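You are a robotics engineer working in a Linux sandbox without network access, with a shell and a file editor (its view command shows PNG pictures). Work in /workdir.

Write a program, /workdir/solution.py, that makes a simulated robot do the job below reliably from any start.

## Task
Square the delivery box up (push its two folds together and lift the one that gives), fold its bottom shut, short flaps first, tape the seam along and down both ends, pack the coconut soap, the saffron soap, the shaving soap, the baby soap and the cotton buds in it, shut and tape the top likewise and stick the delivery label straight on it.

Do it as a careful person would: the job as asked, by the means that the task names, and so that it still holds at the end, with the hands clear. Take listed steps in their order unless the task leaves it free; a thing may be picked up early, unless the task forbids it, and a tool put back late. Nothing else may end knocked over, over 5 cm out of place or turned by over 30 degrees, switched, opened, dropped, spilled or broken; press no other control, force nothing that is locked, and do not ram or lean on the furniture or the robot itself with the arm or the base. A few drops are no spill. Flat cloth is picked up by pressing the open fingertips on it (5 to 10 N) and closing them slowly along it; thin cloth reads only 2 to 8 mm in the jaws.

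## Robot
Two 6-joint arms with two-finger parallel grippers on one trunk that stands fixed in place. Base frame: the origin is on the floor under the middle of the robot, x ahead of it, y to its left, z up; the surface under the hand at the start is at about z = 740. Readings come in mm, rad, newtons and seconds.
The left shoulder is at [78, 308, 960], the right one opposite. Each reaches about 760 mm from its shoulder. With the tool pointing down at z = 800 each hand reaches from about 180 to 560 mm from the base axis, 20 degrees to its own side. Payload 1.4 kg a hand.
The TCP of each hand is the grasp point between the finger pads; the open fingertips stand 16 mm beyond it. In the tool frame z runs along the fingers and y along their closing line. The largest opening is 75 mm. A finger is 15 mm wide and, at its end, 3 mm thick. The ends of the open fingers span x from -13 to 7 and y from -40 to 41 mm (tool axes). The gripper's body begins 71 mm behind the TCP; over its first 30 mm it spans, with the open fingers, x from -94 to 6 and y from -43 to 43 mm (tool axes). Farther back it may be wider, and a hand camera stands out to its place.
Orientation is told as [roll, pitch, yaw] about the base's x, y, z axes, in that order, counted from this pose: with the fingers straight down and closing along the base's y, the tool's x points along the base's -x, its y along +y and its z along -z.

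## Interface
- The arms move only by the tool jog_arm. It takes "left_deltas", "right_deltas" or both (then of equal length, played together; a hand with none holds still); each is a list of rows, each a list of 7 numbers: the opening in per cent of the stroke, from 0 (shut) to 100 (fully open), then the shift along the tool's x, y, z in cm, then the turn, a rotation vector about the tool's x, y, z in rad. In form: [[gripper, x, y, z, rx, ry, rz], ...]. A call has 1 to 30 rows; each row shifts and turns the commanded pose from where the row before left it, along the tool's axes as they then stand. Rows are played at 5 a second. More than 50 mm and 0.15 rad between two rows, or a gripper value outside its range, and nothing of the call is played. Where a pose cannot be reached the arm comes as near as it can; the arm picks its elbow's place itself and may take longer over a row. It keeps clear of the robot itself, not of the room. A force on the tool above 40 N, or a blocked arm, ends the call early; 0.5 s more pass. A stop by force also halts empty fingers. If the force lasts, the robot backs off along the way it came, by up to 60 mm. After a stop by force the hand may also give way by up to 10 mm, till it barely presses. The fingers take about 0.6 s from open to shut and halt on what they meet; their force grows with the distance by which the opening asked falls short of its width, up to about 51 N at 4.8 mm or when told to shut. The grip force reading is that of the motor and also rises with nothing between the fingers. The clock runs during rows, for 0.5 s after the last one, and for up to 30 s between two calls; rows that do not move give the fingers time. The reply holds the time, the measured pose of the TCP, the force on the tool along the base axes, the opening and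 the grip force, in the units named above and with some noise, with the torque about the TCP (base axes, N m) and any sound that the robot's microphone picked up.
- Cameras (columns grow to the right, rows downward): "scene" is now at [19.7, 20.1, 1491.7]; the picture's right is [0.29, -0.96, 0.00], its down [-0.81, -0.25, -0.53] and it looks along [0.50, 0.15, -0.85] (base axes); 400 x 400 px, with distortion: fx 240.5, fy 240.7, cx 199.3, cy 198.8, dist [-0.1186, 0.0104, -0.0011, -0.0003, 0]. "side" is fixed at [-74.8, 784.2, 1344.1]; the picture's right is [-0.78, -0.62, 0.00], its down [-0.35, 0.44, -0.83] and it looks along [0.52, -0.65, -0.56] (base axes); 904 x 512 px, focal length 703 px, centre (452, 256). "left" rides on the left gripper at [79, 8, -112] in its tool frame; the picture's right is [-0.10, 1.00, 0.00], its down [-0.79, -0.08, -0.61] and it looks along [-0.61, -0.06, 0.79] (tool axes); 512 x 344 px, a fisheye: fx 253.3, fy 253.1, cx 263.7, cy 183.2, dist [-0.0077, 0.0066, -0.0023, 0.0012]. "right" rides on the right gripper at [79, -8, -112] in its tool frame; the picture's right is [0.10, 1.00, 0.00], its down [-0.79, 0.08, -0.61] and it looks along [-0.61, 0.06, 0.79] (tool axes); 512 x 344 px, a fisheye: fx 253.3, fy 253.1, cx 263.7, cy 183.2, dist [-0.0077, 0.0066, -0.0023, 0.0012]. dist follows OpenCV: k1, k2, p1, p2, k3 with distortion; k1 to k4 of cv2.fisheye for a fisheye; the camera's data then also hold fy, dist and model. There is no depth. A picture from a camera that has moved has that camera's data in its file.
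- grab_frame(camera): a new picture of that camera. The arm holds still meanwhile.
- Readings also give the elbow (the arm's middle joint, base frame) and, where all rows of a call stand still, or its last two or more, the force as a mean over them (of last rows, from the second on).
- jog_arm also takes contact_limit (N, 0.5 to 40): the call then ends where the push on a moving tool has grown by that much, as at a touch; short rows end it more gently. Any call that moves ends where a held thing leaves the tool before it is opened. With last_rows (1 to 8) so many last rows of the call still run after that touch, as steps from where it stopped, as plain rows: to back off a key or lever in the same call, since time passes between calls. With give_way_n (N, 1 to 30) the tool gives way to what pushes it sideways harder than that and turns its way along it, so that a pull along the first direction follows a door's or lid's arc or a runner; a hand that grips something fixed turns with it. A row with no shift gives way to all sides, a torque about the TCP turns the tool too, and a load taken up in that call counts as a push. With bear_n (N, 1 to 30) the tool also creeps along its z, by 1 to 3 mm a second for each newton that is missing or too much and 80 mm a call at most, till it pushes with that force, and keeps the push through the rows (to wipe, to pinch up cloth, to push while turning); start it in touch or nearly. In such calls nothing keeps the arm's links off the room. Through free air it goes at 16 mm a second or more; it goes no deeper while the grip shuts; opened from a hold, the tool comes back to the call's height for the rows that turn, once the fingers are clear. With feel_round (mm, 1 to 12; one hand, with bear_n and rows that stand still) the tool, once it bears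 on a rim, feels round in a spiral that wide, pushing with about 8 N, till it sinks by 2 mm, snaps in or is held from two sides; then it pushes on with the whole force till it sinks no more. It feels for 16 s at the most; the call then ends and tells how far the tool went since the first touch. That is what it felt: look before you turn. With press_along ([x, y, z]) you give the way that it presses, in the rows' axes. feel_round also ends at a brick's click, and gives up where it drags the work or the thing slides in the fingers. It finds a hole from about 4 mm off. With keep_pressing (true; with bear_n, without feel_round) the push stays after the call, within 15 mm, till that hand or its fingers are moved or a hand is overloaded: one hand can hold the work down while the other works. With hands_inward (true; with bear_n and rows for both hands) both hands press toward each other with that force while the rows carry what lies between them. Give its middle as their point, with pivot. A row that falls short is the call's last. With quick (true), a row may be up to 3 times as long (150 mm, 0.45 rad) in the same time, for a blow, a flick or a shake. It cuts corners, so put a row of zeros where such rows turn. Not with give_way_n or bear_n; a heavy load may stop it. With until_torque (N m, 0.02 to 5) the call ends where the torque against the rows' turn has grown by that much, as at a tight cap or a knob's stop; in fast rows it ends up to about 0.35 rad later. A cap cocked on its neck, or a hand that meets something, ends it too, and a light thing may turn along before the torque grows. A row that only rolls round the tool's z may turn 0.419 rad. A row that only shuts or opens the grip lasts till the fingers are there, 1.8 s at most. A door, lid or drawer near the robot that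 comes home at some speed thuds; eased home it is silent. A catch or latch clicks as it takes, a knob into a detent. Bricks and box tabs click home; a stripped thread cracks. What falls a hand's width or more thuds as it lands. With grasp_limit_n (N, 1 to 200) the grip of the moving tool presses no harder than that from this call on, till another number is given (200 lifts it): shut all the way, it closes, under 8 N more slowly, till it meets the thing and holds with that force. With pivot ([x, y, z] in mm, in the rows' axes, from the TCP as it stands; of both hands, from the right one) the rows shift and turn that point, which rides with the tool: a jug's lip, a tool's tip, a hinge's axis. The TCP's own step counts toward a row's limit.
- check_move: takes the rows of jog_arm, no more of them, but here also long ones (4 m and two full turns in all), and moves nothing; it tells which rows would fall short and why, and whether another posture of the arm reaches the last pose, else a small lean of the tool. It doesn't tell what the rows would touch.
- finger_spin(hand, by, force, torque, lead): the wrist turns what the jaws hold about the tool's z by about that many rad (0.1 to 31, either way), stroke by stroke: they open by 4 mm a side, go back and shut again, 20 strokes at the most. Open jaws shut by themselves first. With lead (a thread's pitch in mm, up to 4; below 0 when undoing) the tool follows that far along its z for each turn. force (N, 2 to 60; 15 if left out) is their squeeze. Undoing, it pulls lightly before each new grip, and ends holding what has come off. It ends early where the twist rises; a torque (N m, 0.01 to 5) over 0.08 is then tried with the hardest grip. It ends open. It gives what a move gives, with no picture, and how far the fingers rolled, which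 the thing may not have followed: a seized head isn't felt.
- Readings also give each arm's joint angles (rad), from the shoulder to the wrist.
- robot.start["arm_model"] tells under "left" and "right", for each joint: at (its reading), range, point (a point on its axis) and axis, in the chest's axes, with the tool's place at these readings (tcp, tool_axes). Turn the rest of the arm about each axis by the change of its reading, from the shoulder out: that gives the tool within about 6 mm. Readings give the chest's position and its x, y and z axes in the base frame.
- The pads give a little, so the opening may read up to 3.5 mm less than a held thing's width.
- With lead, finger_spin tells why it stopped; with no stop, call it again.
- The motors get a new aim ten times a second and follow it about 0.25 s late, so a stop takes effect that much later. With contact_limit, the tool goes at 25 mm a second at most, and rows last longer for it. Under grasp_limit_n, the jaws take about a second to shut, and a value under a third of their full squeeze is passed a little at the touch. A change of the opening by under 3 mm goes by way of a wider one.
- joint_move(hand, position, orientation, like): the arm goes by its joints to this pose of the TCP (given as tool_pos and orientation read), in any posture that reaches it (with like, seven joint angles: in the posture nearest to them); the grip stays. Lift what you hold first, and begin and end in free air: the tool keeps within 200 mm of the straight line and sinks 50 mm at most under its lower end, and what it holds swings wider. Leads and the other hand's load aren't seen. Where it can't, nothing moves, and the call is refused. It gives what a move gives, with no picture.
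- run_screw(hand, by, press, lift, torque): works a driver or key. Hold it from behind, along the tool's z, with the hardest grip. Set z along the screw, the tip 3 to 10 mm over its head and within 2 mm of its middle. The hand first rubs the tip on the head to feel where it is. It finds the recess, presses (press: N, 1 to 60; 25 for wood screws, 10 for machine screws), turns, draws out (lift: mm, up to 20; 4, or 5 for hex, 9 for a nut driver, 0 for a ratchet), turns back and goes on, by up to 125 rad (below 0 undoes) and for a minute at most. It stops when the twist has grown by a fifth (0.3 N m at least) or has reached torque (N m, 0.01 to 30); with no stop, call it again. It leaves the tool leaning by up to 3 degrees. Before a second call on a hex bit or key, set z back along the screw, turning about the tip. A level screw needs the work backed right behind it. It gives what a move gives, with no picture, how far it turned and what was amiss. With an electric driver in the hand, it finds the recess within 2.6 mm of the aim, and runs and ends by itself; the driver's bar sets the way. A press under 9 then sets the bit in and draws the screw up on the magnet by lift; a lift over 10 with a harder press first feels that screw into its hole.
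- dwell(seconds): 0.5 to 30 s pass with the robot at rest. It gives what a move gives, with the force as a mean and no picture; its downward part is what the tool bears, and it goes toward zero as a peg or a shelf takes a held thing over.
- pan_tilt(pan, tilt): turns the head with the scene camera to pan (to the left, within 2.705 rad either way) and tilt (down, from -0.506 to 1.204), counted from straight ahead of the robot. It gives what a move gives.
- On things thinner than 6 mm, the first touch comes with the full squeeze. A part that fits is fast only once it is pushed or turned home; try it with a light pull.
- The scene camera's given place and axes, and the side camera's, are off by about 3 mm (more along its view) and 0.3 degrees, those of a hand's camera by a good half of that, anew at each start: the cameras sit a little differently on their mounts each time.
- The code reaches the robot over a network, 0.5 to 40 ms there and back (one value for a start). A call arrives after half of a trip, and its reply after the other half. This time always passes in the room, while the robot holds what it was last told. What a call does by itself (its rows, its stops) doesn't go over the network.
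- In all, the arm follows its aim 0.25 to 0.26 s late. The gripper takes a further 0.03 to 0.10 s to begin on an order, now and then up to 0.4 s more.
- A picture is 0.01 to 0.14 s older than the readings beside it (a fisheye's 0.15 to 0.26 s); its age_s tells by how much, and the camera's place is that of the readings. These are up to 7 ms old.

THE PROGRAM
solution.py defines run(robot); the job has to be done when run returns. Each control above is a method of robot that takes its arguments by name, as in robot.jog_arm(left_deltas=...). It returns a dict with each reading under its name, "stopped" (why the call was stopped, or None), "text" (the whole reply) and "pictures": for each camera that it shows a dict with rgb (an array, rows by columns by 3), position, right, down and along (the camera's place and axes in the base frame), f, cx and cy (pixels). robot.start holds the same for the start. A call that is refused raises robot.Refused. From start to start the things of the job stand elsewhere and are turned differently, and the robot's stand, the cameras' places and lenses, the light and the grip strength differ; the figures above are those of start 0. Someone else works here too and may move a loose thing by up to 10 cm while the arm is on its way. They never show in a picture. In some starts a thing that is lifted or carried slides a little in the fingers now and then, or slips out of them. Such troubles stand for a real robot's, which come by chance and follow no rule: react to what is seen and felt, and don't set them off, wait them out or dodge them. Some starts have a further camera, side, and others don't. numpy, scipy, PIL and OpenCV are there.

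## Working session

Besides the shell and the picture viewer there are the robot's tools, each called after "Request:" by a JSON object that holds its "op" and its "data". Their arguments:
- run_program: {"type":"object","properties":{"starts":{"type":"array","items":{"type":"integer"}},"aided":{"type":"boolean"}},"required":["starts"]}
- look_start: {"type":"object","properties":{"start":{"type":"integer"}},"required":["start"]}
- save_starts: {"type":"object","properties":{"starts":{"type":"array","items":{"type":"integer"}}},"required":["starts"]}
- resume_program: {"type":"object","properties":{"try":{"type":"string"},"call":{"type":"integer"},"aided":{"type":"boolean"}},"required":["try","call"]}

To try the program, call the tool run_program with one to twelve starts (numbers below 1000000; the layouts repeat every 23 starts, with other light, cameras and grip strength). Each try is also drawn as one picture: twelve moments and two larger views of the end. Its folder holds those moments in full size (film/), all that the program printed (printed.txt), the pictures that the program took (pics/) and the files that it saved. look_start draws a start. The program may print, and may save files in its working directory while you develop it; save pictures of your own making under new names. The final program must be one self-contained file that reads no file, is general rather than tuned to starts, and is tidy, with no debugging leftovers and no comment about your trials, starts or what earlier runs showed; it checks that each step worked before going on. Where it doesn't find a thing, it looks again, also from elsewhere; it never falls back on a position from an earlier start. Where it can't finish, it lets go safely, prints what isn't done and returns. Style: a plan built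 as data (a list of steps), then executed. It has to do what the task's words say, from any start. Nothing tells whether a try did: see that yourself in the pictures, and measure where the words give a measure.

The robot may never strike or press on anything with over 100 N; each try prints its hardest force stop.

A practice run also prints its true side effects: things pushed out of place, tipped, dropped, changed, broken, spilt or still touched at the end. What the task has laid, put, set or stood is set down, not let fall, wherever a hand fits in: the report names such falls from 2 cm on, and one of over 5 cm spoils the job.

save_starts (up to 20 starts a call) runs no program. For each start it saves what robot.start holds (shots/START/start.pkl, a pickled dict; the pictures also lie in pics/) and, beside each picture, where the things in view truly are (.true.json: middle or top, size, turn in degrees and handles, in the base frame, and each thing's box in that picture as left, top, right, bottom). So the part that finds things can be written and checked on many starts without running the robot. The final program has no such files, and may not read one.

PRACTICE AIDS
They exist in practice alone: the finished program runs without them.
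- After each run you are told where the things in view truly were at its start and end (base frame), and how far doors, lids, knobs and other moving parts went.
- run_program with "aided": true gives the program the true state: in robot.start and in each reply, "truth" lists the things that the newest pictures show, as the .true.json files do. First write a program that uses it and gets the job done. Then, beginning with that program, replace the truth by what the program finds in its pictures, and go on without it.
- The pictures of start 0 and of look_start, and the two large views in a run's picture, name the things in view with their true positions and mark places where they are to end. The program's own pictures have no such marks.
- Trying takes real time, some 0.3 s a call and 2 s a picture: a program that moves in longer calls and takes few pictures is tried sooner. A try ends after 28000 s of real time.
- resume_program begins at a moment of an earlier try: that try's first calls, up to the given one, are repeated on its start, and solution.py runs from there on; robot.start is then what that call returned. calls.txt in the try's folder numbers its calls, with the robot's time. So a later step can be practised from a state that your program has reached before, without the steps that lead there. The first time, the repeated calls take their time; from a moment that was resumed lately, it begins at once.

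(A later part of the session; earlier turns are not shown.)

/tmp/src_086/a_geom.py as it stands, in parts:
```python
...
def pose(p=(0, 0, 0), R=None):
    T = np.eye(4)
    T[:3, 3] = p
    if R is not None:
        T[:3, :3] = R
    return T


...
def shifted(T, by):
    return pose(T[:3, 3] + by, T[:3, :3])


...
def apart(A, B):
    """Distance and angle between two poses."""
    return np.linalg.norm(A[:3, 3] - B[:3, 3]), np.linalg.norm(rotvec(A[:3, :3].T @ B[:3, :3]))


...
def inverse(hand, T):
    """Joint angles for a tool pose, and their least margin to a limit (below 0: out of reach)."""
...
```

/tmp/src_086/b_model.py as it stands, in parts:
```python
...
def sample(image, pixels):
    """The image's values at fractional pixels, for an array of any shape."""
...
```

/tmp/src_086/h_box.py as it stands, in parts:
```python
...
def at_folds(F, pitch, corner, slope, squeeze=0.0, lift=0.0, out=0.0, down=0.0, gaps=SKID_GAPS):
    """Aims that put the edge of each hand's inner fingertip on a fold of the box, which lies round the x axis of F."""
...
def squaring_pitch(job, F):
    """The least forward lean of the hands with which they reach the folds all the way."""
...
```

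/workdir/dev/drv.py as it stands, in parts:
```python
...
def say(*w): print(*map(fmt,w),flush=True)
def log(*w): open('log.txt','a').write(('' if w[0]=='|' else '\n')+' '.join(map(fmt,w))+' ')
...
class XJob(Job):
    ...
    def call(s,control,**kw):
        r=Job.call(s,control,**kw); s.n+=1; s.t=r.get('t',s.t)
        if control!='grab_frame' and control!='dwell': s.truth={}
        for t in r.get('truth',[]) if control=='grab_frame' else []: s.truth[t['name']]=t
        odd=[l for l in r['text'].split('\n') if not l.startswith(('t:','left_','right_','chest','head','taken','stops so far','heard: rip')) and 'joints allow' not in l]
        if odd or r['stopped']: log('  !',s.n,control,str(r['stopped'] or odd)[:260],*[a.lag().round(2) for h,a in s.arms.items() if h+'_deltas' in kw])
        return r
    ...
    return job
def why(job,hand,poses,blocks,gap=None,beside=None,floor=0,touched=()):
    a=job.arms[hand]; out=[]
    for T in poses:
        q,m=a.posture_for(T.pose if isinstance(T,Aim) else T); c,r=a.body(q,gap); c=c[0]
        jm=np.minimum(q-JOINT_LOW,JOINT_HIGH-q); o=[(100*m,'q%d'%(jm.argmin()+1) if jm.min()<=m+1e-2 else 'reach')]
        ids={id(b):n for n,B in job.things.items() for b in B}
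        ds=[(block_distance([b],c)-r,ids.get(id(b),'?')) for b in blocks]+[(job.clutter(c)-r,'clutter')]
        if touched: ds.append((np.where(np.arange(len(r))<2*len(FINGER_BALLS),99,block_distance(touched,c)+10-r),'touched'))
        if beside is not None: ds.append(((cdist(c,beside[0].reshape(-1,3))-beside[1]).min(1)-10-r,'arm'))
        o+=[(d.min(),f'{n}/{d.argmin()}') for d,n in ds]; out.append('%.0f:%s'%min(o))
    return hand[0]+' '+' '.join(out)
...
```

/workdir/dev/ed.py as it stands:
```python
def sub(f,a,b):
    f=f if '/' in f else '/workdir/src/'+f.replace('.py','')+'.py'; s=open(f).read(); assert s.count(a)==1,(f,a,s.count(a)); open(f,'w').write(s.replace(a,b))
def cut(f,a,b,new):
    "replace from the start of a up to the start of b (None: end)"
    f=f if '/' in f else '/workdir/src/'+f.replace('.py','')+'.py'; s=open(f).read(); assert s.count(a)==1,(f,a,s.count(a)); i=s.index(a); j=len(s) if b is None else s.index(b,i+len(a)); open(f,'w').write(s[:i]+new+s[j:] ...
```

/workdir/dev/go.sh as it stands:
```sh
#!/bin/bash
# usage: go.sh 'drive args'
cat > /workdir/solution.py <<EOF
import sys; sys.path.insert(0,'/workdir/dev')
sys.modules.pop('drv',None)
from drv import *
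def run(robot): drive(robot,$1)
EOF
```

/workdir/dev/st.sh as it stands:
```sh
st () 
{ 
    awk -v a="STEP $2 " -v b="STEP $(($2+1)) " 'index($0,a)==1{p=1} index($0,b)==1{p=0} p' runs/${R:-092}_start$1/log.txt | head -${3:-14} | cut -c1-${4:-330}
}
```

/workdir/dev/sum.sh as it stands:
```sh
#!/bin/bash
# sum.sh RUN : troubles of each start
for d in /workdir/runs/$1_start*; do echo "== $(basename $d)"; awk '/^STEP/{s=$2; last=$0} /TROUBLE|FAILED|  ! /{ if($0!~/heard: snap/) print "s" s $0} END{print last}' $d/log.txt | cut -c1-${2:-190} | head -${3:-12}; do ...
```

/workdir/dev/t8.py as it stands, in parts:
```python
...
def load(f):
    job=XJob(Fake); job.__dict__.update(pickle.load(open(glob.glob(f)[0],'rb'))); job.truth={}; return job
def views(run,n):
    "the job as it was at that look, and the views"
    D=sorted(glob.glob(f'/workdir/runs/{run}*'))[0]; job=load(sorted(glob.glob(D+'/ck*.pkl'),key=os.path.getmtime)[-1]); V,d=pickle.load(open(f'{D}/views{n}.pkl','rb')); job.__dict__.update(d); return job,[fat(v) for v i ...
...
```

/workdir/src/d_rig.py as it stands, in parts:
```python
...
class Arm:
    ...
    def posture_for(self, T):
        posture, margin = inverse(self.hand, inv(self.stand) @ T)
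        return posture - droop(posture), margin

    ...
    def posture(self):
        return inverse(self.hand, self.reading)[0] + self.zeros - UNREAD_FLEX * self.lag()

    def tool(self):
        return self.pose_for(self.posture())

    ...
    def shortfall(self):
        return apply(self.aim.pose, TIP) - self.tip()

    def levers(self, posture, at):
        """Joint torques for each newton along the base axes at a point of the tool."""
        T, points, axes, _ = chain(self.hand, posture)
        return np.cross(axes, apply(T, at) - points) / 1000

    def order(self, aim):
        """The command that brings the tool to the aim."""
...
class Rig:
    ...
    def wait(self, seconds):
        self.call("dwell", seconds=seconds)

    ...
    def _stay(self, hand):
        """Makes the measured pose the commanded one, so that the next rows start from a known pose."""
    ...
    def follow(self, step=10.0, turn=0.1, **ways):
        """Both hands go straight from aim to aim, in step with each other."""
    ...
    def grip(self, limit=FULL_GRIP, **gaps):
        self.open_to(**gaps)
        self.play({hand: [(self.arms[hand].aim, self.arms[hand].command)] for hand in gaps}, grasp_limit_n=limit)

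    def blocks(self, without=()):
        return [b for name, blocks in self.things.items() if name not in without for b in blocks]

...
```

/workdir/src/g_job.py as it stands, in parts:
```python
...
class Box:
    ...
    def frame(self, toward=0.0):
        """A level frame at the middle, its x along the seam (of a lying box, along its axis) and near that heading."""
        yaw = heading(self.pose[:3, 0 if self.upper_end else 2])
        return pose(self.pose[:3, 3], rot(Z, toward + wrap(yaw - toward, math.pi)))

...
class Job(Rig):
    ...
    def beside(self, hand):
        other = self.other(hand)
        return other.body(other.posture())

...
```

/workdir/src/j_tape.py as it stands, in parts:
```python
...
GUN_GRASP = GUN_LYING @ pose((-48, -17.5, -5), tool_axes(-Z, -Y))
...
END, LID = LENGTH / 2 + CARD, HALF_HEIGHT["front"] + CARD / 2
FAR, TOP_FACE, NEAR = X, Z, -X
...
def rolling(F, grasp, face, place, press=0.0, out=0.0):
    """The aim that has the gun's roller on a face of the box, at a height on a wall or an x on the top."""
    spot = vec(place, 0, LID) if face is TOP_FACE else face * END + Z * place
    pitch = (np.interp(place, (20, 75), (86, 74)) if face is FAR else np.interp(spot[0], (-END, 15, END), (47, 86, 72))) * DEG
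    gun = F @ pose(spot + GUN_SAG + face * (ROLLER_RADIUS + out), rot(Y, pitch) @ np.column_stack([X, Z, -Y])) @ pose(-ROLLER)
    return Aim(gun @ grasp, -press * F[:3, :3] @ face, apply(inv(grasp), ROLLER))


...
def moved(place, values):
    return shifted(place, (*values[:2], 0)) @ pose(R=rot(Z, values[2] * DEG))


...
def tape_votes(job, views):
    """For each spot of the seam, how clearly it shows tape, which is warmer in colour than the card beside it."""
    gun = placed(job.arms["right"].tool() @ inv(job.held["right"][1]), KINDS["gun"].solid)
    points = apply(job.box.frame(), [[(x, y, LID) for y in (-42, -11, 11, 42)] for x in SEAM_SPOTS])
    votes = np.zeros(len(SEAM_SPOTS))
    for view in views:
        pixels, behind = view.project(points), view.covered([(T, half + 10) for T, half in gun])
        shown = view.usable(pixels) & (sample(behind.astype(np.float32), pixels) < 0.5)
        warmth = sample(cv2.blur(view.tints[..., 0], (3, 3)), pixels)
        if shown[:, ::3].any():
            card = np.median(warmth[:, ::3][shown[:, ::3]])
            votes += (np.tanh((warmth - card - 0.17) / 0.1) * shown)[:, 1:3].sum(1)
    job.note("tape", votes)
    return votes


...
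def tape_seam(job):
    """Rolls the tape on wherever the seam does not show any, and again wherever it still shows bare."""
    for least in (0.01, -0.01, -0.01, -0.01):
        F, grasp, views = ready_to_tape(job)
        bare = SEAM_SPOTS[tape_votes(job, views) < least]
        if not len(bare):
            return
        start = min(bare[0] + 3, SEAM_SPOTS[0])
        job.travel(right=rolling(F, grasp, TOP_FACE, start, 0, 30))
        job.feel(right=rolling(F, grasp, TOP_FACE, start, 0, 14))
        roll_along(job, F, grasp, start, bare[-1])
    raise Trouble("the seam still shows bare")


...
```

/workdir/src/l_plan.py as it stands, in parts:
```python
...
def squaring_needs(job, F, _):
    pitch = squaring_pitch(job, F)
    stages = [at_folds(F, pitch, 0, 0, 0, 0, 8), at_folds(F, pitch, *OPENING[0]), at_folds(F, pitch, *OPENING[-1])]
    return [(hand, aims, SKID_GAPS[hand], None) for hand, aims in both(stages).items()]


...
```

```bash
cd /workdir; grep "! 149" runs/092_start15/log.txt | cut -c130-; . dev/st.sh; st 4 3 5 200; st 9 9 4 420 | tail -1; st 9 10 4 150; cat > /tmp/a.py <<'EOF'
from t8 import *
for st in (15,4,3,2,16):
    job=load(f'/workdir/runs/092_start{st}/ck3.pkl'); F=job.stations['squaring']; p=squaring_pitch(job,F); o=[]
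    for f in (18,23):
        for h,aim in at_folds(F,p,2,0,f).items():
            A=job.arms[h]; o+=[h[0],apart(A.order(aim),A.order(Aim(aim.pose)))]
    say(st,F,*o)
    if st==15:
        for hand,aims,gap,c in squaring_needs(job,F,0): print(why(job,hand,aims,job.blocks(['box','table',*GOODS]),gap,touched=FIXED['table']))
job,V=views('092_start9',420); A=job.arms['right']; F=job.box.frame()
for aim in (rolling(F,GUN_GRASP,NEAR,LID+40,0,14),rolling(F,GUN_GRASP,TOP_FACE,-90,0,60),rolling(F,GUN_GRASP,NEAR,0,0,14)):
    q=A.posture_for(aim.pose)[0]; say(q,inverse('right',A.order(aim))[0],aim.pose[:3,3],why(job,'right',[aim],job.blocks(['box']),24,job.beside('right')))
say(JOINT_LOW,JOINT_HIGH,job.arms['left'].tool()[:3,3],job.arms['left'].posture())
EOF
dev/py /tmp/a.py; cat dev/fm.py; ls runs/092_start9/film
```

```text
sured one [-0.08 0.01 0.02 0.12 -0.33 -0.09] [0.09 -0.02 -0.04 -0.22 0.28 0.09] 
STEP 3 call 89 t 179: square the box up 
   94 box 0.98 [0 1 0 2] | err [1 1 1] c=2 
   104 box 0.94 [3 -3 2 2] | err [1 1 1] c=2 
   110 squeeze 0.00 ([1.9 0.03 -0.62] [0.24 0.06 0.08]) | 10 0.45 | 20 2.4 | 30 3.7 | 30 -8.0 | 45 2.1 | 60 -2.9 | 75 -1.7 | 90 -4.9 | 105 -7.0 | 120 -0.79 
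   132 box 0.88 [-3 -18 -2 92] | err [3 0 0] c=92 
   377 tape [1.9 2.0 2.0 2.0 4.0 -1.9 -3.7 -3.7 -3.7 -3.7 -3.8 -3.8] | 6:1 | 7:1 | -0:1 | -10:2 | -14:2 | -21:3 | -27:3 | -33:3 | -37:4 | -44:4 | -50:4 | -55:5 | -61:5 | -66:5 | -72:6 | -79:6 | -84:6 | -89:7 
STEP 10 call 416 t 772: tape the bottom seam down its near end 
   420 box 0.87 [0 0 0 88] | err [3 -1 1] f=90 r=90 b=90 l=90 c=87 
   420 hold gun 0.41 [0.12 -0.10 -0.35] [0.24 -0.09 0.12] [0.32 0.94 0.60] 
   420 helper 11 [16 55 -30] 
15 <419 195 2> l (89 0.36) r (112 0.39) l (113 0.46) r (142 0.50)
l 75:q4 77:q4 57:q4
r 10:feeder/53 18:feeder/53 77:reach
4 <360 200 9> l (81 0.35) r (106 0.37) l (103 0.45) r (135 0.47)
3 <400 167 8> l (81 0.34) r (104 0.35) l (102 0.44) r (132 0.45)
2 <351 62 0> l (73 0.32) r (87 0.35) l (93 0.41) r (111 0.44)
16 <470 97 1> l (90 0.33) r (103 0.35) l (113 0.42) r (131 0.44)
[1.2 -0.42 2.4 -0.44 0.30 -0.73] [1.2 -0.46 2.4 -0.62 0.31 -0.82] [196 77 1120] r 63:q3
[1.0 -0.35 2.2 -0.30 0.51 -0.66] [1.0 -0.39 2.2 -0.49 0.52 -0.74] [249 74 1160] r 84:q3
[1.2 -0.22 2.7 -0.92 0.30 -0.73] [1.2 -0.27 2.7 -1.1 0.30 -0.82] [196 77 1028] r 35:q3
[-2.6 -1.5 0.04 -1.5 -1.5 -2.1] [2.6 2.1 3.1 1.5 1.5 2.1] [327 242 1000] [0.45 0.13 2.2 0.98 -1.2 -0.93]
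"""fm.py RUN i j k : film frames side by side -> view/a.jpg"""
import sys,glob,cv2,numpy as np
F=sorted(glob.glob(sorted(glob.glob(f'/workdir/runs/{sys.argv[1]}*'))[0]+'/film/*.png')); ims=[cv2.imread(F[int(i)]) for i in sys.argv[2:]]
print(ims[0].shape); s=min(1,1400/sum(i.shape[1] for i in ims))
cv2.imwrite('/workdir/view/a.jpg',cv2.resize(np.hstack(ims),None,fx=s,fy=s,interpolation=cv2.INTER_AREA))
00_0s.png
01_42s.png
02_78s.png
03_155s.png
04_249s.png
05_358s.png
06_508s.png
07_602s.png
08_675s.png
09_756s.png
10_795s.png
11_856s.png
```

```bash
cd /workdir; cat > /tmp/e5.py <<'EOF'
from ed import *
sub('dev/drv.py',"'stops so far','heard: rip')) and 'joints allow' not in l]","'stops so far')) and 'joints allow' not in l and l.replace('rip','').strip(', ')!='heard:']")
sub('dev/drv.py',"str(r['stopped'] or odd)[:260],*[a.lag().round(2) for h,a in s.arms.items() if h+'_deltas' in kw])","str(r['stopped'] or odd)[:260].split('; the comm')[0])")
sub('dev/drv.py',"        if odd or r['stopped']: log(","        if len(odd)==1 and 'snap' in odd[0] and not r['stopped']: log('|',odd[0][7:].replace('rip','r').replace('snap','S').replace(', ',''))\n        elif odd or r['stopped']: log(")
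sub('dev/drv.py',"def why(job","""def at_view(robot,run,n):
    "the job as it was at that look"
    D=f'/workdir/runs/{run}'; job=XJob(robot); job.__dict__.update(pickle.load(open(sorted(glob.glob(D+'/ck*.pkl'),key=os.path.getmtime)[-1],'rb'))); job.__dict__.update(pickle.load(open(f'{D}/views{n}.pkl','rb'))[1]); job.truth={}; job.keep=False; return job
def why(job""")
f='src/j_tape.py'
sub(f,"which is warmer in colour than the card beside it.","which is warmer than the card beside it, or else glares.")
sub(f,'''        warmth = sample(cv2.blur(view.tints[..., 0], (3, 3)), pixels)
        if shown[:, ::3].any():
            card = np.median(warmth[:, ::3][shown[:, ::3]])
            votes += (np.tanh((warmth - card - 0.17) / 0.1) * shown)[:, 1:3].sum(1)
''','''        tints = sample(cv2.blur(view.tints, (3, 3)), pixels)
        if shown[:, ::3].any():
            warmth, _, lightness = np.moveaxis(tints - np.median(tints[:, ::3][shown[:, ::3]], 0), -1, 0)
            votes += (np.tanh((np.maximum(np.abs(warmth), lightness) - 0.07) / 0.05) * shown)[:, 1:3].sum(1)
''')
sub(f,'for least in (0.01, -0.01, -0.01, -0.01):','for least in (0.3, -0.6, -0.6, -0.6):')
EOF
dev/py /tmp/e5.py; grep -E "^(420|273|147|142) " runs/092_start{9,16,15}/calls.txt; ls runs/092_start16/views27*; cat > solution.py <<'EOF'
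import sys; sys.path.insert(0,'/workdir/dev')
sys.modules.pop('drv',None)
from drv import *
class P:
    def __init__(s,r): s.r=r; s.o={}; s.pad=0
    def __getattr__(s,n): return getattr(s.r,n)
    def jog_arm(s,**k):
        k={n:v+[[v[-1][0],0,0,0,0,0,0]]*s.pad if 'deltas' in n else v for n,v in k.items()}
        s.last=s.r.jog_arm(**k,**s.o); return s.last
def blocked(robot):
    R=P(robot); job=at_view(R,'092_start9',420); A=job.arms['right']; F=job.box.frame(); g=GUN_GRASP
    hi=lambda z:rolling(F,g,NEAR,LID+z,0,14)
    for o,pad,way in (({},0,[80]),({},2,[80]),({'quick':True},0,[80]),({'contact_limit':40},0,[80]),({'give_way_n':30},0,[80]),({'until_torque':5},0,[80]),({},0,[100,80]),({},0,[75]),({},0,[80]),({},0,[85]),({},0,[90]),({},0,[95])):
        R.o,R.pad=o,pad; t=job.t
        try: job.follow(15,right=[hi(60)]*(len(way)==1 and way[0]==80 and bool(o or pad))+[hi(z) for z in way]); r='ok'
        except Stopped as e: r=str(e)[30:55]
        except robot.Refused as e: r=str(e)[:80]; job._stay('right')
        say(list(o),pad,way,r,job.t-t,apart(A.command,A.reading),A.shortfall(),vec(*R.last['right_wrist_force']))
def gun(robot):
    job=at_view(robot,'092_start16',273); A=job.arms['right']; job.grip(right=0); T=A.aim.pose; say('gap',A.gap)
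    for up in (6,12,20,35):
        job.follow(right=shifted(T,up*Z-up/3*X)); say(up,A.gap,A.shortfall())
    job.wait(2); say(A.gap)
    job.follow(right=shifted(T,-15*X))
    for a in (4,8,12):
        job.follow(right=shifted(T,-(15+2*a)*X)@pose(R=rot(X,-a*DEG))); say('roll',a,A.gap)
def run(robot): (blocked if robot.start['t']>700 else gun)(robot)
EOF
sed -i "s/(blocked if robot.start\['t'\]>700 else gun)(robot)/eval(open('\/workdir\/dev\/which').read())(robot)/" solution.py; echo blocked > dev/which
```

```text
runs/092_start9/calls.txt:142 262.8 s jog_arm
runs/092_start9/calls.txt:147 281.4 s grab_frame
runs/092_start9/calls.txt:273 520.8 s grab_frame
runs/092_start9/calls.txt:420 776.2 s grab_frame
runs/092_start16/calls.txt:142 265.2 s grab_frame
runs/092_start16/calls.txt:147 275.1 s grab_frame
runs/092_start16/calls.txt:273 558.3 s grab_frame
runs/092_start16/calls.txt:420 779.7 s jog_arm
runs/092_start15/calls.txt:142 277.1 s grab_frame
runs/092_start15/calls.txt:147 287.7 s jog_arm
runs/092_start16/views27.pkl
runs/092_start16/views273.pkl
```

Request:
{"op": "resume_program", "data": {"try": "092_start9", "call": 420, "aided": true}}

```text
start 9: the program ran to its end; ended at 812 s after 20 calls; force stops 0; side effects: order gun is still touched; picture: runs/093_start9/film.png
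truly, at the start (base frame, mm): delivery box middle [312.0, 64.0, 742.0], turned -78.0 degrees; coconut soap middle [274.0, 240.0, 766.0], turned -108.0 degrees; delivery box inside top [268.0, 54.0, 813.0], turned -78.0 degrees; saffron soap middle [363.0, 229.0, 766.0], turned 80.0 degrees; shaving soap middle [527.0, 27.0, 760.0], turned 174.0 degrees; baby soap middle [465.0, 234.0, 764.0], turned 142.0 degrees; cotton buds middle [535.0, 114.0, 762.0], turned 97.0 degrees; delivery label middle [312.0, -307.0, 815.0], turned -114.0 degrees; delivery box back bottom flap middle [257.0, -91.0, 751.0], turned to 0.0 degrees (shut 90.0, open 0.0); delivery box back wall middle [342.0, -73.0, 751.0], turned to 178.0 degrees (shut 90.0, open 0.0); delivery box right bottom flap middle [267.0, -120.0, 744.0], turned to -0.0 degrees (shut 90.0, open 0.0); delivery box right wall middle [348.0, -103.0, 744.0], turned to 2.0 degrees (shut 90.0, open 0.0); delivery box front bottom flap middle [227.0, 45.0, 742.0], turned to 0.0 degrees (shut 90.0, open 0.0); delivery box left bottom flap middle [225.0, 75.0, 748.0], turned to 0.0 degrees (shut 90.0, open 0.0); delivery box back top flap middle [426.0, -55.0, 751.0], turned to 0.0 degrees (shut 90.0, open 0.0); delivery box left wall middle [305.0, 93.0, 748.0], turned to 2.0 degrees (shut 90.0, open 0.0)
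truly, at the end (base frame, mm): delivery box middle [422.0, -8.0, 861.0], turned -3.0 degrees; coconut soap middle [259.0, 266.0, 766.0], turned 85.0 degrees; delivery box inside top [425.0, 63.0, 906.0], turned -3.0 degrees; saffron soap middle [552.0, 238.0, 766.0], turned 88.0 degrees; shaving soap middle [553.0, 151.0, 760.0], turned 94.0 degrees; baby soap middle [478.0, 251.0, 764.0], turned 128.0 degrees; cotton buds middle [350.0, 293.0, 762.0], turned 5.0 degrees; delivery label middle [312.0, -307.0, 815.0], turned -114.0 degrees; red tape gun middle [233.0, 55.0, 1048.0], turned -15.0 degrees; delivery box back bottom flap middle [433.0, 99.0, 912.0], turned to 90.3 degrees (shut 90.0, open 0.0); delivery box left bottom flap middle [362.0, 65.0, 908.0], turned to 90.0 degrees (shut 90.0, open 0.0); delivery box back wall middle [435.0, 135.0, 861.0], turned to 92.7 degrees (shut 90.0, open 0.0); delivery box left wall middle [327.0, 68.0, 861.0], turned to 87.3 degrees (shut 90.0, open 0.0); delivery box front bottom flap middle [424.0, 27.0, 912.0], turned to 90.3 degrees (shut 90.0, open 0.0); delivery box right bottom flap middle [495.0, 62.0, 908.0], turned to 90.0 degrees (shut 90.0, open 0.0); display hook middle [302.0, 342.0, 751.0], turned -87.0 degrees
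truly, parts that move: delivery box back bottom flap turns from 90 (shut) to 0 (open) degrees: 0 at the start, -1.3 to 90.3 on the way, 90.3 at the end; delivery box back wall turns from 90 (shut) to 0 (open) degrees: 178 at the start, 45 to 178 on the way, 92.7 at the end; delivery box right bottom flap turns from 90 (shut) to 0 (open) degrees: -0 at the start, -0 to 144.5 on the way, 90 at the end; delivery box right wall turns from 90 (shut) to 0 (open) degrees: 2 at the start, 2 to 135 on the way, 87.3 at the end; delivery box front bottom flap turns from 90 (shut) to 0 (open) degrees: 0 at the start, 0 to 90.3 on the way, 90.3 at the end; delivery box left bottom flap turns from 90 (shut) to 0 (open) degrees: 0 at the start, 0 to 144.1 on the way, 90 at the end; delivery box back top flap turns from 90 (shut) to 0 (open) degrees: 0 at the start, -2 to 0.3 on the way, 0.1 at the end; delivery box left wall turns from 90 (shut) to 0 (open) degrees: 2 at the start, 2 to 135 on the way, 87.3 at the end
() 0 (80) : the arm was blocked; th 6.1 (41 0.15) [0.00 0.00 0.00] [0.90 -0.30 -3.4]
() 2 (80)  the arm was blocked; the 3.6 (41 0.15) [0.00 0.00 0.00] [0.30 -0.80 -2.4]
(quick) 0 (80)  the arm was blocked; the 3.3 (41 0.15) [0.00 0.00 0.00] [-0.30 0.70 -2.7]
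(contact_limit) 0 (80)  the arm was blocked; the 5.7 (42 0.15) [0.00 0.00 0.00] [1.6 -1.3 -2.2]
(give_way_n) 0 (80) ok 2.2 (53 0.18) [-1.1 -1.2 10] [-1.8 -1.8 -8.6]
(until_torque) 0 (80) ok 1.3 (53 0.18) [-0.53 -0.50 10] [-0.10 -1.3 -7.0]
() 0 (100 80)  the arm was blocked; the 2.7 (42 0.15) [0.00 0.00 0.00] [-0.20 -0.50 -2.7]
() 0 (75)  the arm was blocked; the 3.0 (43 0.15) [0.00 0.00 0.00] [-0.50 -0.10 -2.2]
() 0 (80)  the arm was blocked; the 3.4 (42 0.15) [0.00 0.00 0.00] [0.50 -0.60 -1.9]
() 0 (85) ok 1.9 (55 0.19) [0.82 -0.55 13] [-0.60 -2.6 -7.6]
() 0 (90) ok 0.80 (55 0.18) [1.6 -0.15 12] [0.70 -1.0 -7.8]
() 0 (95)  the arm was blocked; the 2.0 (42 0.15) [0.00 0.00 0.00] [-1.0 -0.50 -2.5]
```

```bash
cd /workdir; cat > /tmp/e6.py <<'EOF'
from ed import *
cut('./solution.py','    for o,pad,way in','        R.o,R.pad','''    G={'give_way_n':30}
    for o,pad,way in ((G,0,[100]),(G,0,[80]),(G,0,[65]),(G,0,[64]),(G,0,[64]),(G,2,[90,60]),({'until_torque':5},0,[90,60]),({'grasp_limit_n':200},0,[90,60]),({'pivot':[0,0,0]},0,[90,60]),({'contact_limit':40,'last_rows':1},0,[90,60]),({},0,[90,60])):
''')
sub('./solution.py',"[hi(60)]*(len(way)==1 and way[0]==80 and bool(o or pad))+","")
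EOF
dev/py /tmp/e6.py
```

```text
(no output)
```

Request:
{"op": "resume_program", "data": {"try": "092_start9", "call": 420, "aided": true}}

```text
start 9: the program ran to its end; ended at 818 s after 20 calls; force stops 0; side effects: order gun is still touched; picture: runs/094_start9/film.png
truly, at the start (base frame, mm): delivery box middle [312.0, 64.0, 742.0], turned -78.0 degrees; coconut soap middle [274.0, 240.0, 766.0], turned -108.0 degrees; delivery box inside top [268.0, 54.0, 813.0], turned -78.0 degrees; saffron soap middle [363.0, 229.0, 766.0], turned 80.0 degrees; shaving soap middle [527.0, 27.0, 760.0], turned 174.0 degrees; baby soap middle [465.0, 234.0, 764.0], turned 142.0 degrees; cotton buds middle [535.0, 114.0, 762.0], turned 97.0 degrees; delivery label middle [312.0, -307.0, 815.0], turned -114.0 degrees; delivery box back bottom flap middle [257.0, -91.0, 751.0], turned to 0.0 degrees (shut 90.0, open 0.0); delivery box back wall middle [342.0, -73.0, 751.0], turned to 178.0 degrees (shut 90.0, open 0.0); delivery box right bottom flap middle [267.0, -120.0, 744.0], turned to -0.0 degrees (shut 90.0, open 0.0); delivery box right wall middle [348.0, -103.0, 744.0], turned to 2.0 degrees (shut 90.0, open 0.0); delivery box front bottom flap middle [227.0, 45.0, 742.0], turned to 0.0 degrees (shut 90.0, open 0.0); delivery box left bottom flap middle [225.0, 75.0, 748.0], turned to 0.0 degrees (shut 90.0, open 0.0); delivery box back top flap middle [426.0, -55.0, 751.0], turned to 0.0 degrees (shut 90.0, open 0.0); delivery box left wall middle [305.0, 93.0, 748.0], turned to 2.0 degrees (shut 90.0, open 0.0)
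truly, at the end (base frame, mm): delivery box middle [422.0, -8.0, 861.0], turned -3.0 degrees; coconut soap middle [259.0, 266.0, 766.0], turned 85.0 degrees; delivery box inside top [425.0, 63.0, 906.0], turned -3.0 degrees; saffron soap middle [552.0, 238.0, 766.0], turned 88.0 degrees; shaving soap middle [553.0, 151.0, 760.0], turned 94.0 degrees; baby soap middle [478.0, 251.0, 764.0], turned 128.0 degrees; cotton buds middle [350.0, 293.0, 762.0], turned 5.0 degrees; delivery label middle [312.0, -307.0, 815.0], turned -114.0 degrees; red tape gun middle [230.0, 50.0, 1021.0], turned -20.0 degrees; delivery box back bottom flap middle [433.0, 99.0, 912.0], turned to 90.3 degrees (shut 90.0, open 0.0); delivery box left bottom flap middle [362.0, 65.0, 908.0], turned to 90.0 degrees (shut 90.0, open 0.0); delivery box back wall middle [435.0, 135.0, 861.0], turned to 92.7 degrees (shut 90.0, open 0.0); delivery box left wall middle [327.0, 68.0, 861.0], turned to 87.3 degrees (shut 90.0, open 0.0); delivery box front bottom flap middle [424.0, 27.0, 912.0], turned to 90.3 degrees (shut 90.0, open 0.0); delivery box right bottom flap middle [495.0, 62.0, 908.0], turned to 90.0 degrees (shut 90.0, open 0.0); display hook middle [302.0, 342.0, 751.0], turned -87.0 degrees
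truly, parts that move: delivery box back bottom flap turns from 90 (shut) to 0 (open) degrees: 0 at the start, 0 to 90.3 on the way, 90.3 at the end; delivery box back wall turns from 90 (shut) to 0 (open) degrees: 178 at the start, 92.7 to 178 on the way, 92.7 at the end; delivery box right bottom flap turns from 90 (shut) to 0 (open) degrees: -0 at the start, -0 to 90 on the way, 90 at the end; delivery box right wall turns from 90 (shut) to 0 (open) degrees: 2 at the start, 2 to 2 on the way, 2 at the end; delivery box front bottom flap turns from 90 (shut) to 0 (open) degrees: 0 at the start, 0 to 90.3 on the way, 90.3 at the end; delivery box left bottom flap turns from 90 (shut) to 0 (open) degrees: 0 at the start, 0 to 90 on the way, 90 at the end; delivery box back top flap turns from 90 (shut) to 0 (open) degrees: 0 at the start, 0 to 0 on the way, 0 at the end; delivery box left wall turns from 90 (shut) to 0 (open) degrees: 2 at the start, 2 to 87.3 on the way, 87.3 at the end
(give_way_n) 0 (100) ok 4.8 (48 0.17) [-0.70 -1.0 4.1] [3.8 3.5 -1.5]
(give_way_n) 0 (80)  the arm was blocked; the 2.2 (41 0.15) [0.00 0.00 0.00] [0.10 -0.90 -3.1]
(give_way_n) 0 (65)  the arm was blocked; the 3.0 (41 0.15) [0.00 0.00 0.00] [0.10 0.20 -2.7]
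(give_way_n) 0 (64)  the arm was blocked; the 3.3 (41 0.15) [0.00 0.00 0.00] [-0.10 -0.70 -2.1]
(give_way_n) 0 (64) ok 1.9 (54 0.19) [-0.62 0.20 12] [-1.4 -3.2 -8.0]
(give_way_n) 2 (90 60)  the arm was blocked; the 3.1 (41 0.15) [0.00 0.00 0.00] [0.50 -0.70 -2.3]
(until_torque) 0 (90 60) : the arm was blocked; th 4.0 (41 0.15) [0.00 0.00 0.00] [-0.30 0.40 -2.0]
(grasp_limit_n) 0 (90 60) : the arm was blocked; th 4.1 (42 0.15) [0.00 0.00 0.00] [0.80 -0.60 -2.5]
(pivot) 0 (90 60) : the arm was blocked; th 4.0 (41 0.15) [0.00 0.00 0.00] [0.20 -0.10 -2.5]
(contact_limit last_rows) 0 (90 60) : the arm was blocked; th 8.0 (41 0.15) [0.00 0.00 0.00] [0.40 -0.70 -1.9]
() 0 (90 60) : the arm was blocked; th 4.1 (42 0.15) [0.00 0.00 0.00] [-1.0 -0.30 -2.2]
```

```bash
cd /workdir; cat > /tmp/a.py <<'EOF'
from t8 import *
def lagof(A,aim):
    T=A.order(aim); w=A.weight; A.weight=0; U=A.order(Aim(aim.pose)); A.weight=w; return apart(T,U)[0]
for st in (9,7,10,2,5,4,3,18,13,16):
    job=load(f'/workdir/runs/092_start{st}/ck10.pkl'); A=job.arms['right']; F=job.box.frame(); g=GUN_GRASP; o=[]
    for G in (F,shifted(F,-70*Z)):
        o.append(vec(*[lagof(A,rolling(G,g,*s)) for s in ((FAR,0,0,9),(FAR,70,0,9),(TOP_FACE,20,0,60),(TOP_FACE,-90,0,60),(NEAR,90,0,14),(NEAR,38,0,9),(NEAR,0,0,16))]))
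    say(st,F,*o,'now',lagof(A,A.aim),apart(A.command,A.reading)[0],A.lag())
job=load(f'/workdir/runs/092_start9/ck10.pkl'); A=job.arms['right']; F=job.box.frame()
aim=rolling(F,g,NEAR,38,0,9); q=A.posture_for(aim.pose)[0]; t=A.levers(q,A.weight_at)[:,2]*A.weight; say(t,t*SOFTNESS*A.levers(q,np.zeros(3))[:,2]*1000)
for d in ((40,0,0),(-40,0,0),(0,50,0),(0,-50,0),(0,0,10),(0,0,-10),(0,0,-20),(0,0,20)):
    say(d,lagof(A,rolling(moved(F,d),g,NEAR,38,0,9)))
EOF
dev/py /tmp/a.py; grep -h " at " runs/08[7-9]_start5/log.txt | head -14 | cut -c1-150
```

```text
9 <430 59 -3> [35 38 34 47 46 46 44] [35 38 34 46 45 43 27] now 36 38 [0.00 -0.02 -0.04 -0.07 0.01 -0.02]
7 <447 51 -4> [37 39 35 46 47 46 45] [37 39 35 46 46 43 40] now 46 52 [0.01 -0.02 -0.04 -0.11 -0.01 -0.03]
10 <428 68 -1> [35 37 33 45 46 45 44] [35 37 32 44 45 43 41] now 45 49 [0.00 -0.02 -0.03 -0.10 -0.00 -0.04]
2 <409 74 -2> [34 36 33 45 46 45 44] [33 36 32 45 44 42 40] now 46 50 [0.00 -0.04 -0.02 -0.10 -0.01 -0.04]
5 <405 105 4> [36 39 34 46 47 46 44] [36 38 34 45 45 43 41] now 46 50 [0.00 -0.02 -0.04 -0.10 0.00 -0.04]
4 <397 132 3> [38 40 36 47 47 46 45] [38 40 36 46 46 44 42] now 47 51 [0.00 -0.04 -0.02 -0.11 -0.00 -0.04]
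3 <433 95 -0> [36 38 34 45 46 45 44] [36 38 34 44 45 43 41] now 47 54 [-0.01 -0.04 -0.03 -0.10 0.01 -0.04]
18 <425 96 3> [36 38 34 45 46 45 44] [36 38 34 44 45 43 41] now 36 36 [-0.01 -0.01 -0.05 -0.06 0.01 -0.02]
13 <476 25 -7> [35 37 32 44 46 45 44] [35 37 32 43 44 42 40] now 45 52 [-0.01 -0.03 -0.04 -0.08 0.01 -0.03]
16 <483 22 -7> [36 38 34 45 46 45 44] [36 38 34 44 45 43 41] now 45 48 [-0.01 -0.03 -0.01 -0.11 0.01 -0.03]
[0.00 -1.6 -1.9 -1.0 0.00 -0.39] [0.00 6.6 9.9 25 -0.00 1.3]
(40 0 0) 46
(-40 0 0) 44
(0 50 0) 47
(0 -50 0) 44
(0 0 10) 42
(0 0 -10) 44
(0 0 -20) 40
(0 0 20) 32
     at [-129 1.5 85] aim [-128 -0.00 78] p 0.00 lag [-0.00 -0.02 -0.03 -0.10 0.00 -0.05] (45 0.17) trim [0.19 -1.2 -0.15 -0.05 -0.02 -0.04] F [0.36 0
     at [-124 -1.3 43] aim [-125 0.00 44] p 0.00 lag [0.01 -0.02 -0.02 -0.11 -0.01 -0.05] (45 0.17) trim [0.48 0.24 0.02 -0.09 -0.06 -0.02] F [0.17 -0
     at [-125 -1.4 42] aim [-125 0.00 44] p 0.00 lag [0.01 -0.02 -0.03 -0.11 -0.01 -0.05] (46 0.18) trim [0.85 0.35 -0.21 -0.06 -0.07 -0.04] F [-0.02 
     at [-123 0.59 41] aim [-120 0.00 44] p 0.00 lag [0.00 -0.02 -0.03 -0.11 -0.00 -0.04] (49 0.18) trim [1.1 0.33 -0.44 -0.07 -0.10 -0.04] F [-0.23 -
     at [-118 0.91 46] aim [-120 0.00 44] p 0.00 lag [0.01 -0.02 -0.03 -0.11 -0.01 -0.04] (47 0.18) trim [0.35 0.07 -0.96 -0.02 -0.05 -0.01] F [-0.63 
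     at [-119 1.9 46] aim [-120 0.00 44] p 0.00 lag [0.00 -0.02 -0.02 -0.10 -0.00 -0.04] (45 0.17) trim [0.57 -0.02 -0.50 -0.04 -0.08 0.01] F [-0.84 -
     at [-115 0.23 45] aim [-116 0.00 44] p 2.0 lag [-0.01 -0.02 -0.03 -0.12 -0.03 -0.08] (55 0.22) trim [0.37 -0.34 -0.07 -0.02 -0.06 0.01] F [1.0 -0
     at [-110 -2.1 46] aim [-116 0.00 44] p 5.5 lag [-0.02 -0.03 -0.03 -0.15 -0.08 -0.15] (75 0.33) trim [-0.27 -0.30 -0.26 -0.03 -0.03 0.00] F [4.1 -
     at [-165 -59 -53] aim [-116 0.00 38] p 5.5 lag [-0.00 -0.02 -0.02 -0.09 0.00 -0.04] (40 0.15) trim [0.00 0.00 0.00 0.00 0.00 0.00] F [0.00 0.07 0
```

```bash
cd /workdir && ls && wc -l src/* && cat dev/go.sh dev/sum.sh dev/st.sh dev/build.py
```

```text
dev
pics
runs
shots
solution.py
src
start0
view
      0 src/__pycache__
    240 src/a_geom.py
    118 src/b_model.py
     72 src/c_body.py
    383 src/d_rig.py
    215 src/e_sight.py
    144 src/f_things.py
    273 src/g_job.py
    369 src/h_box.py
    378 src/i_goods.py
    361 src/j_tape.py
    132 src/k_label.py
    252 src/l_plan.py
   2937 totalwc: src/__pycache__: Is a directory
```

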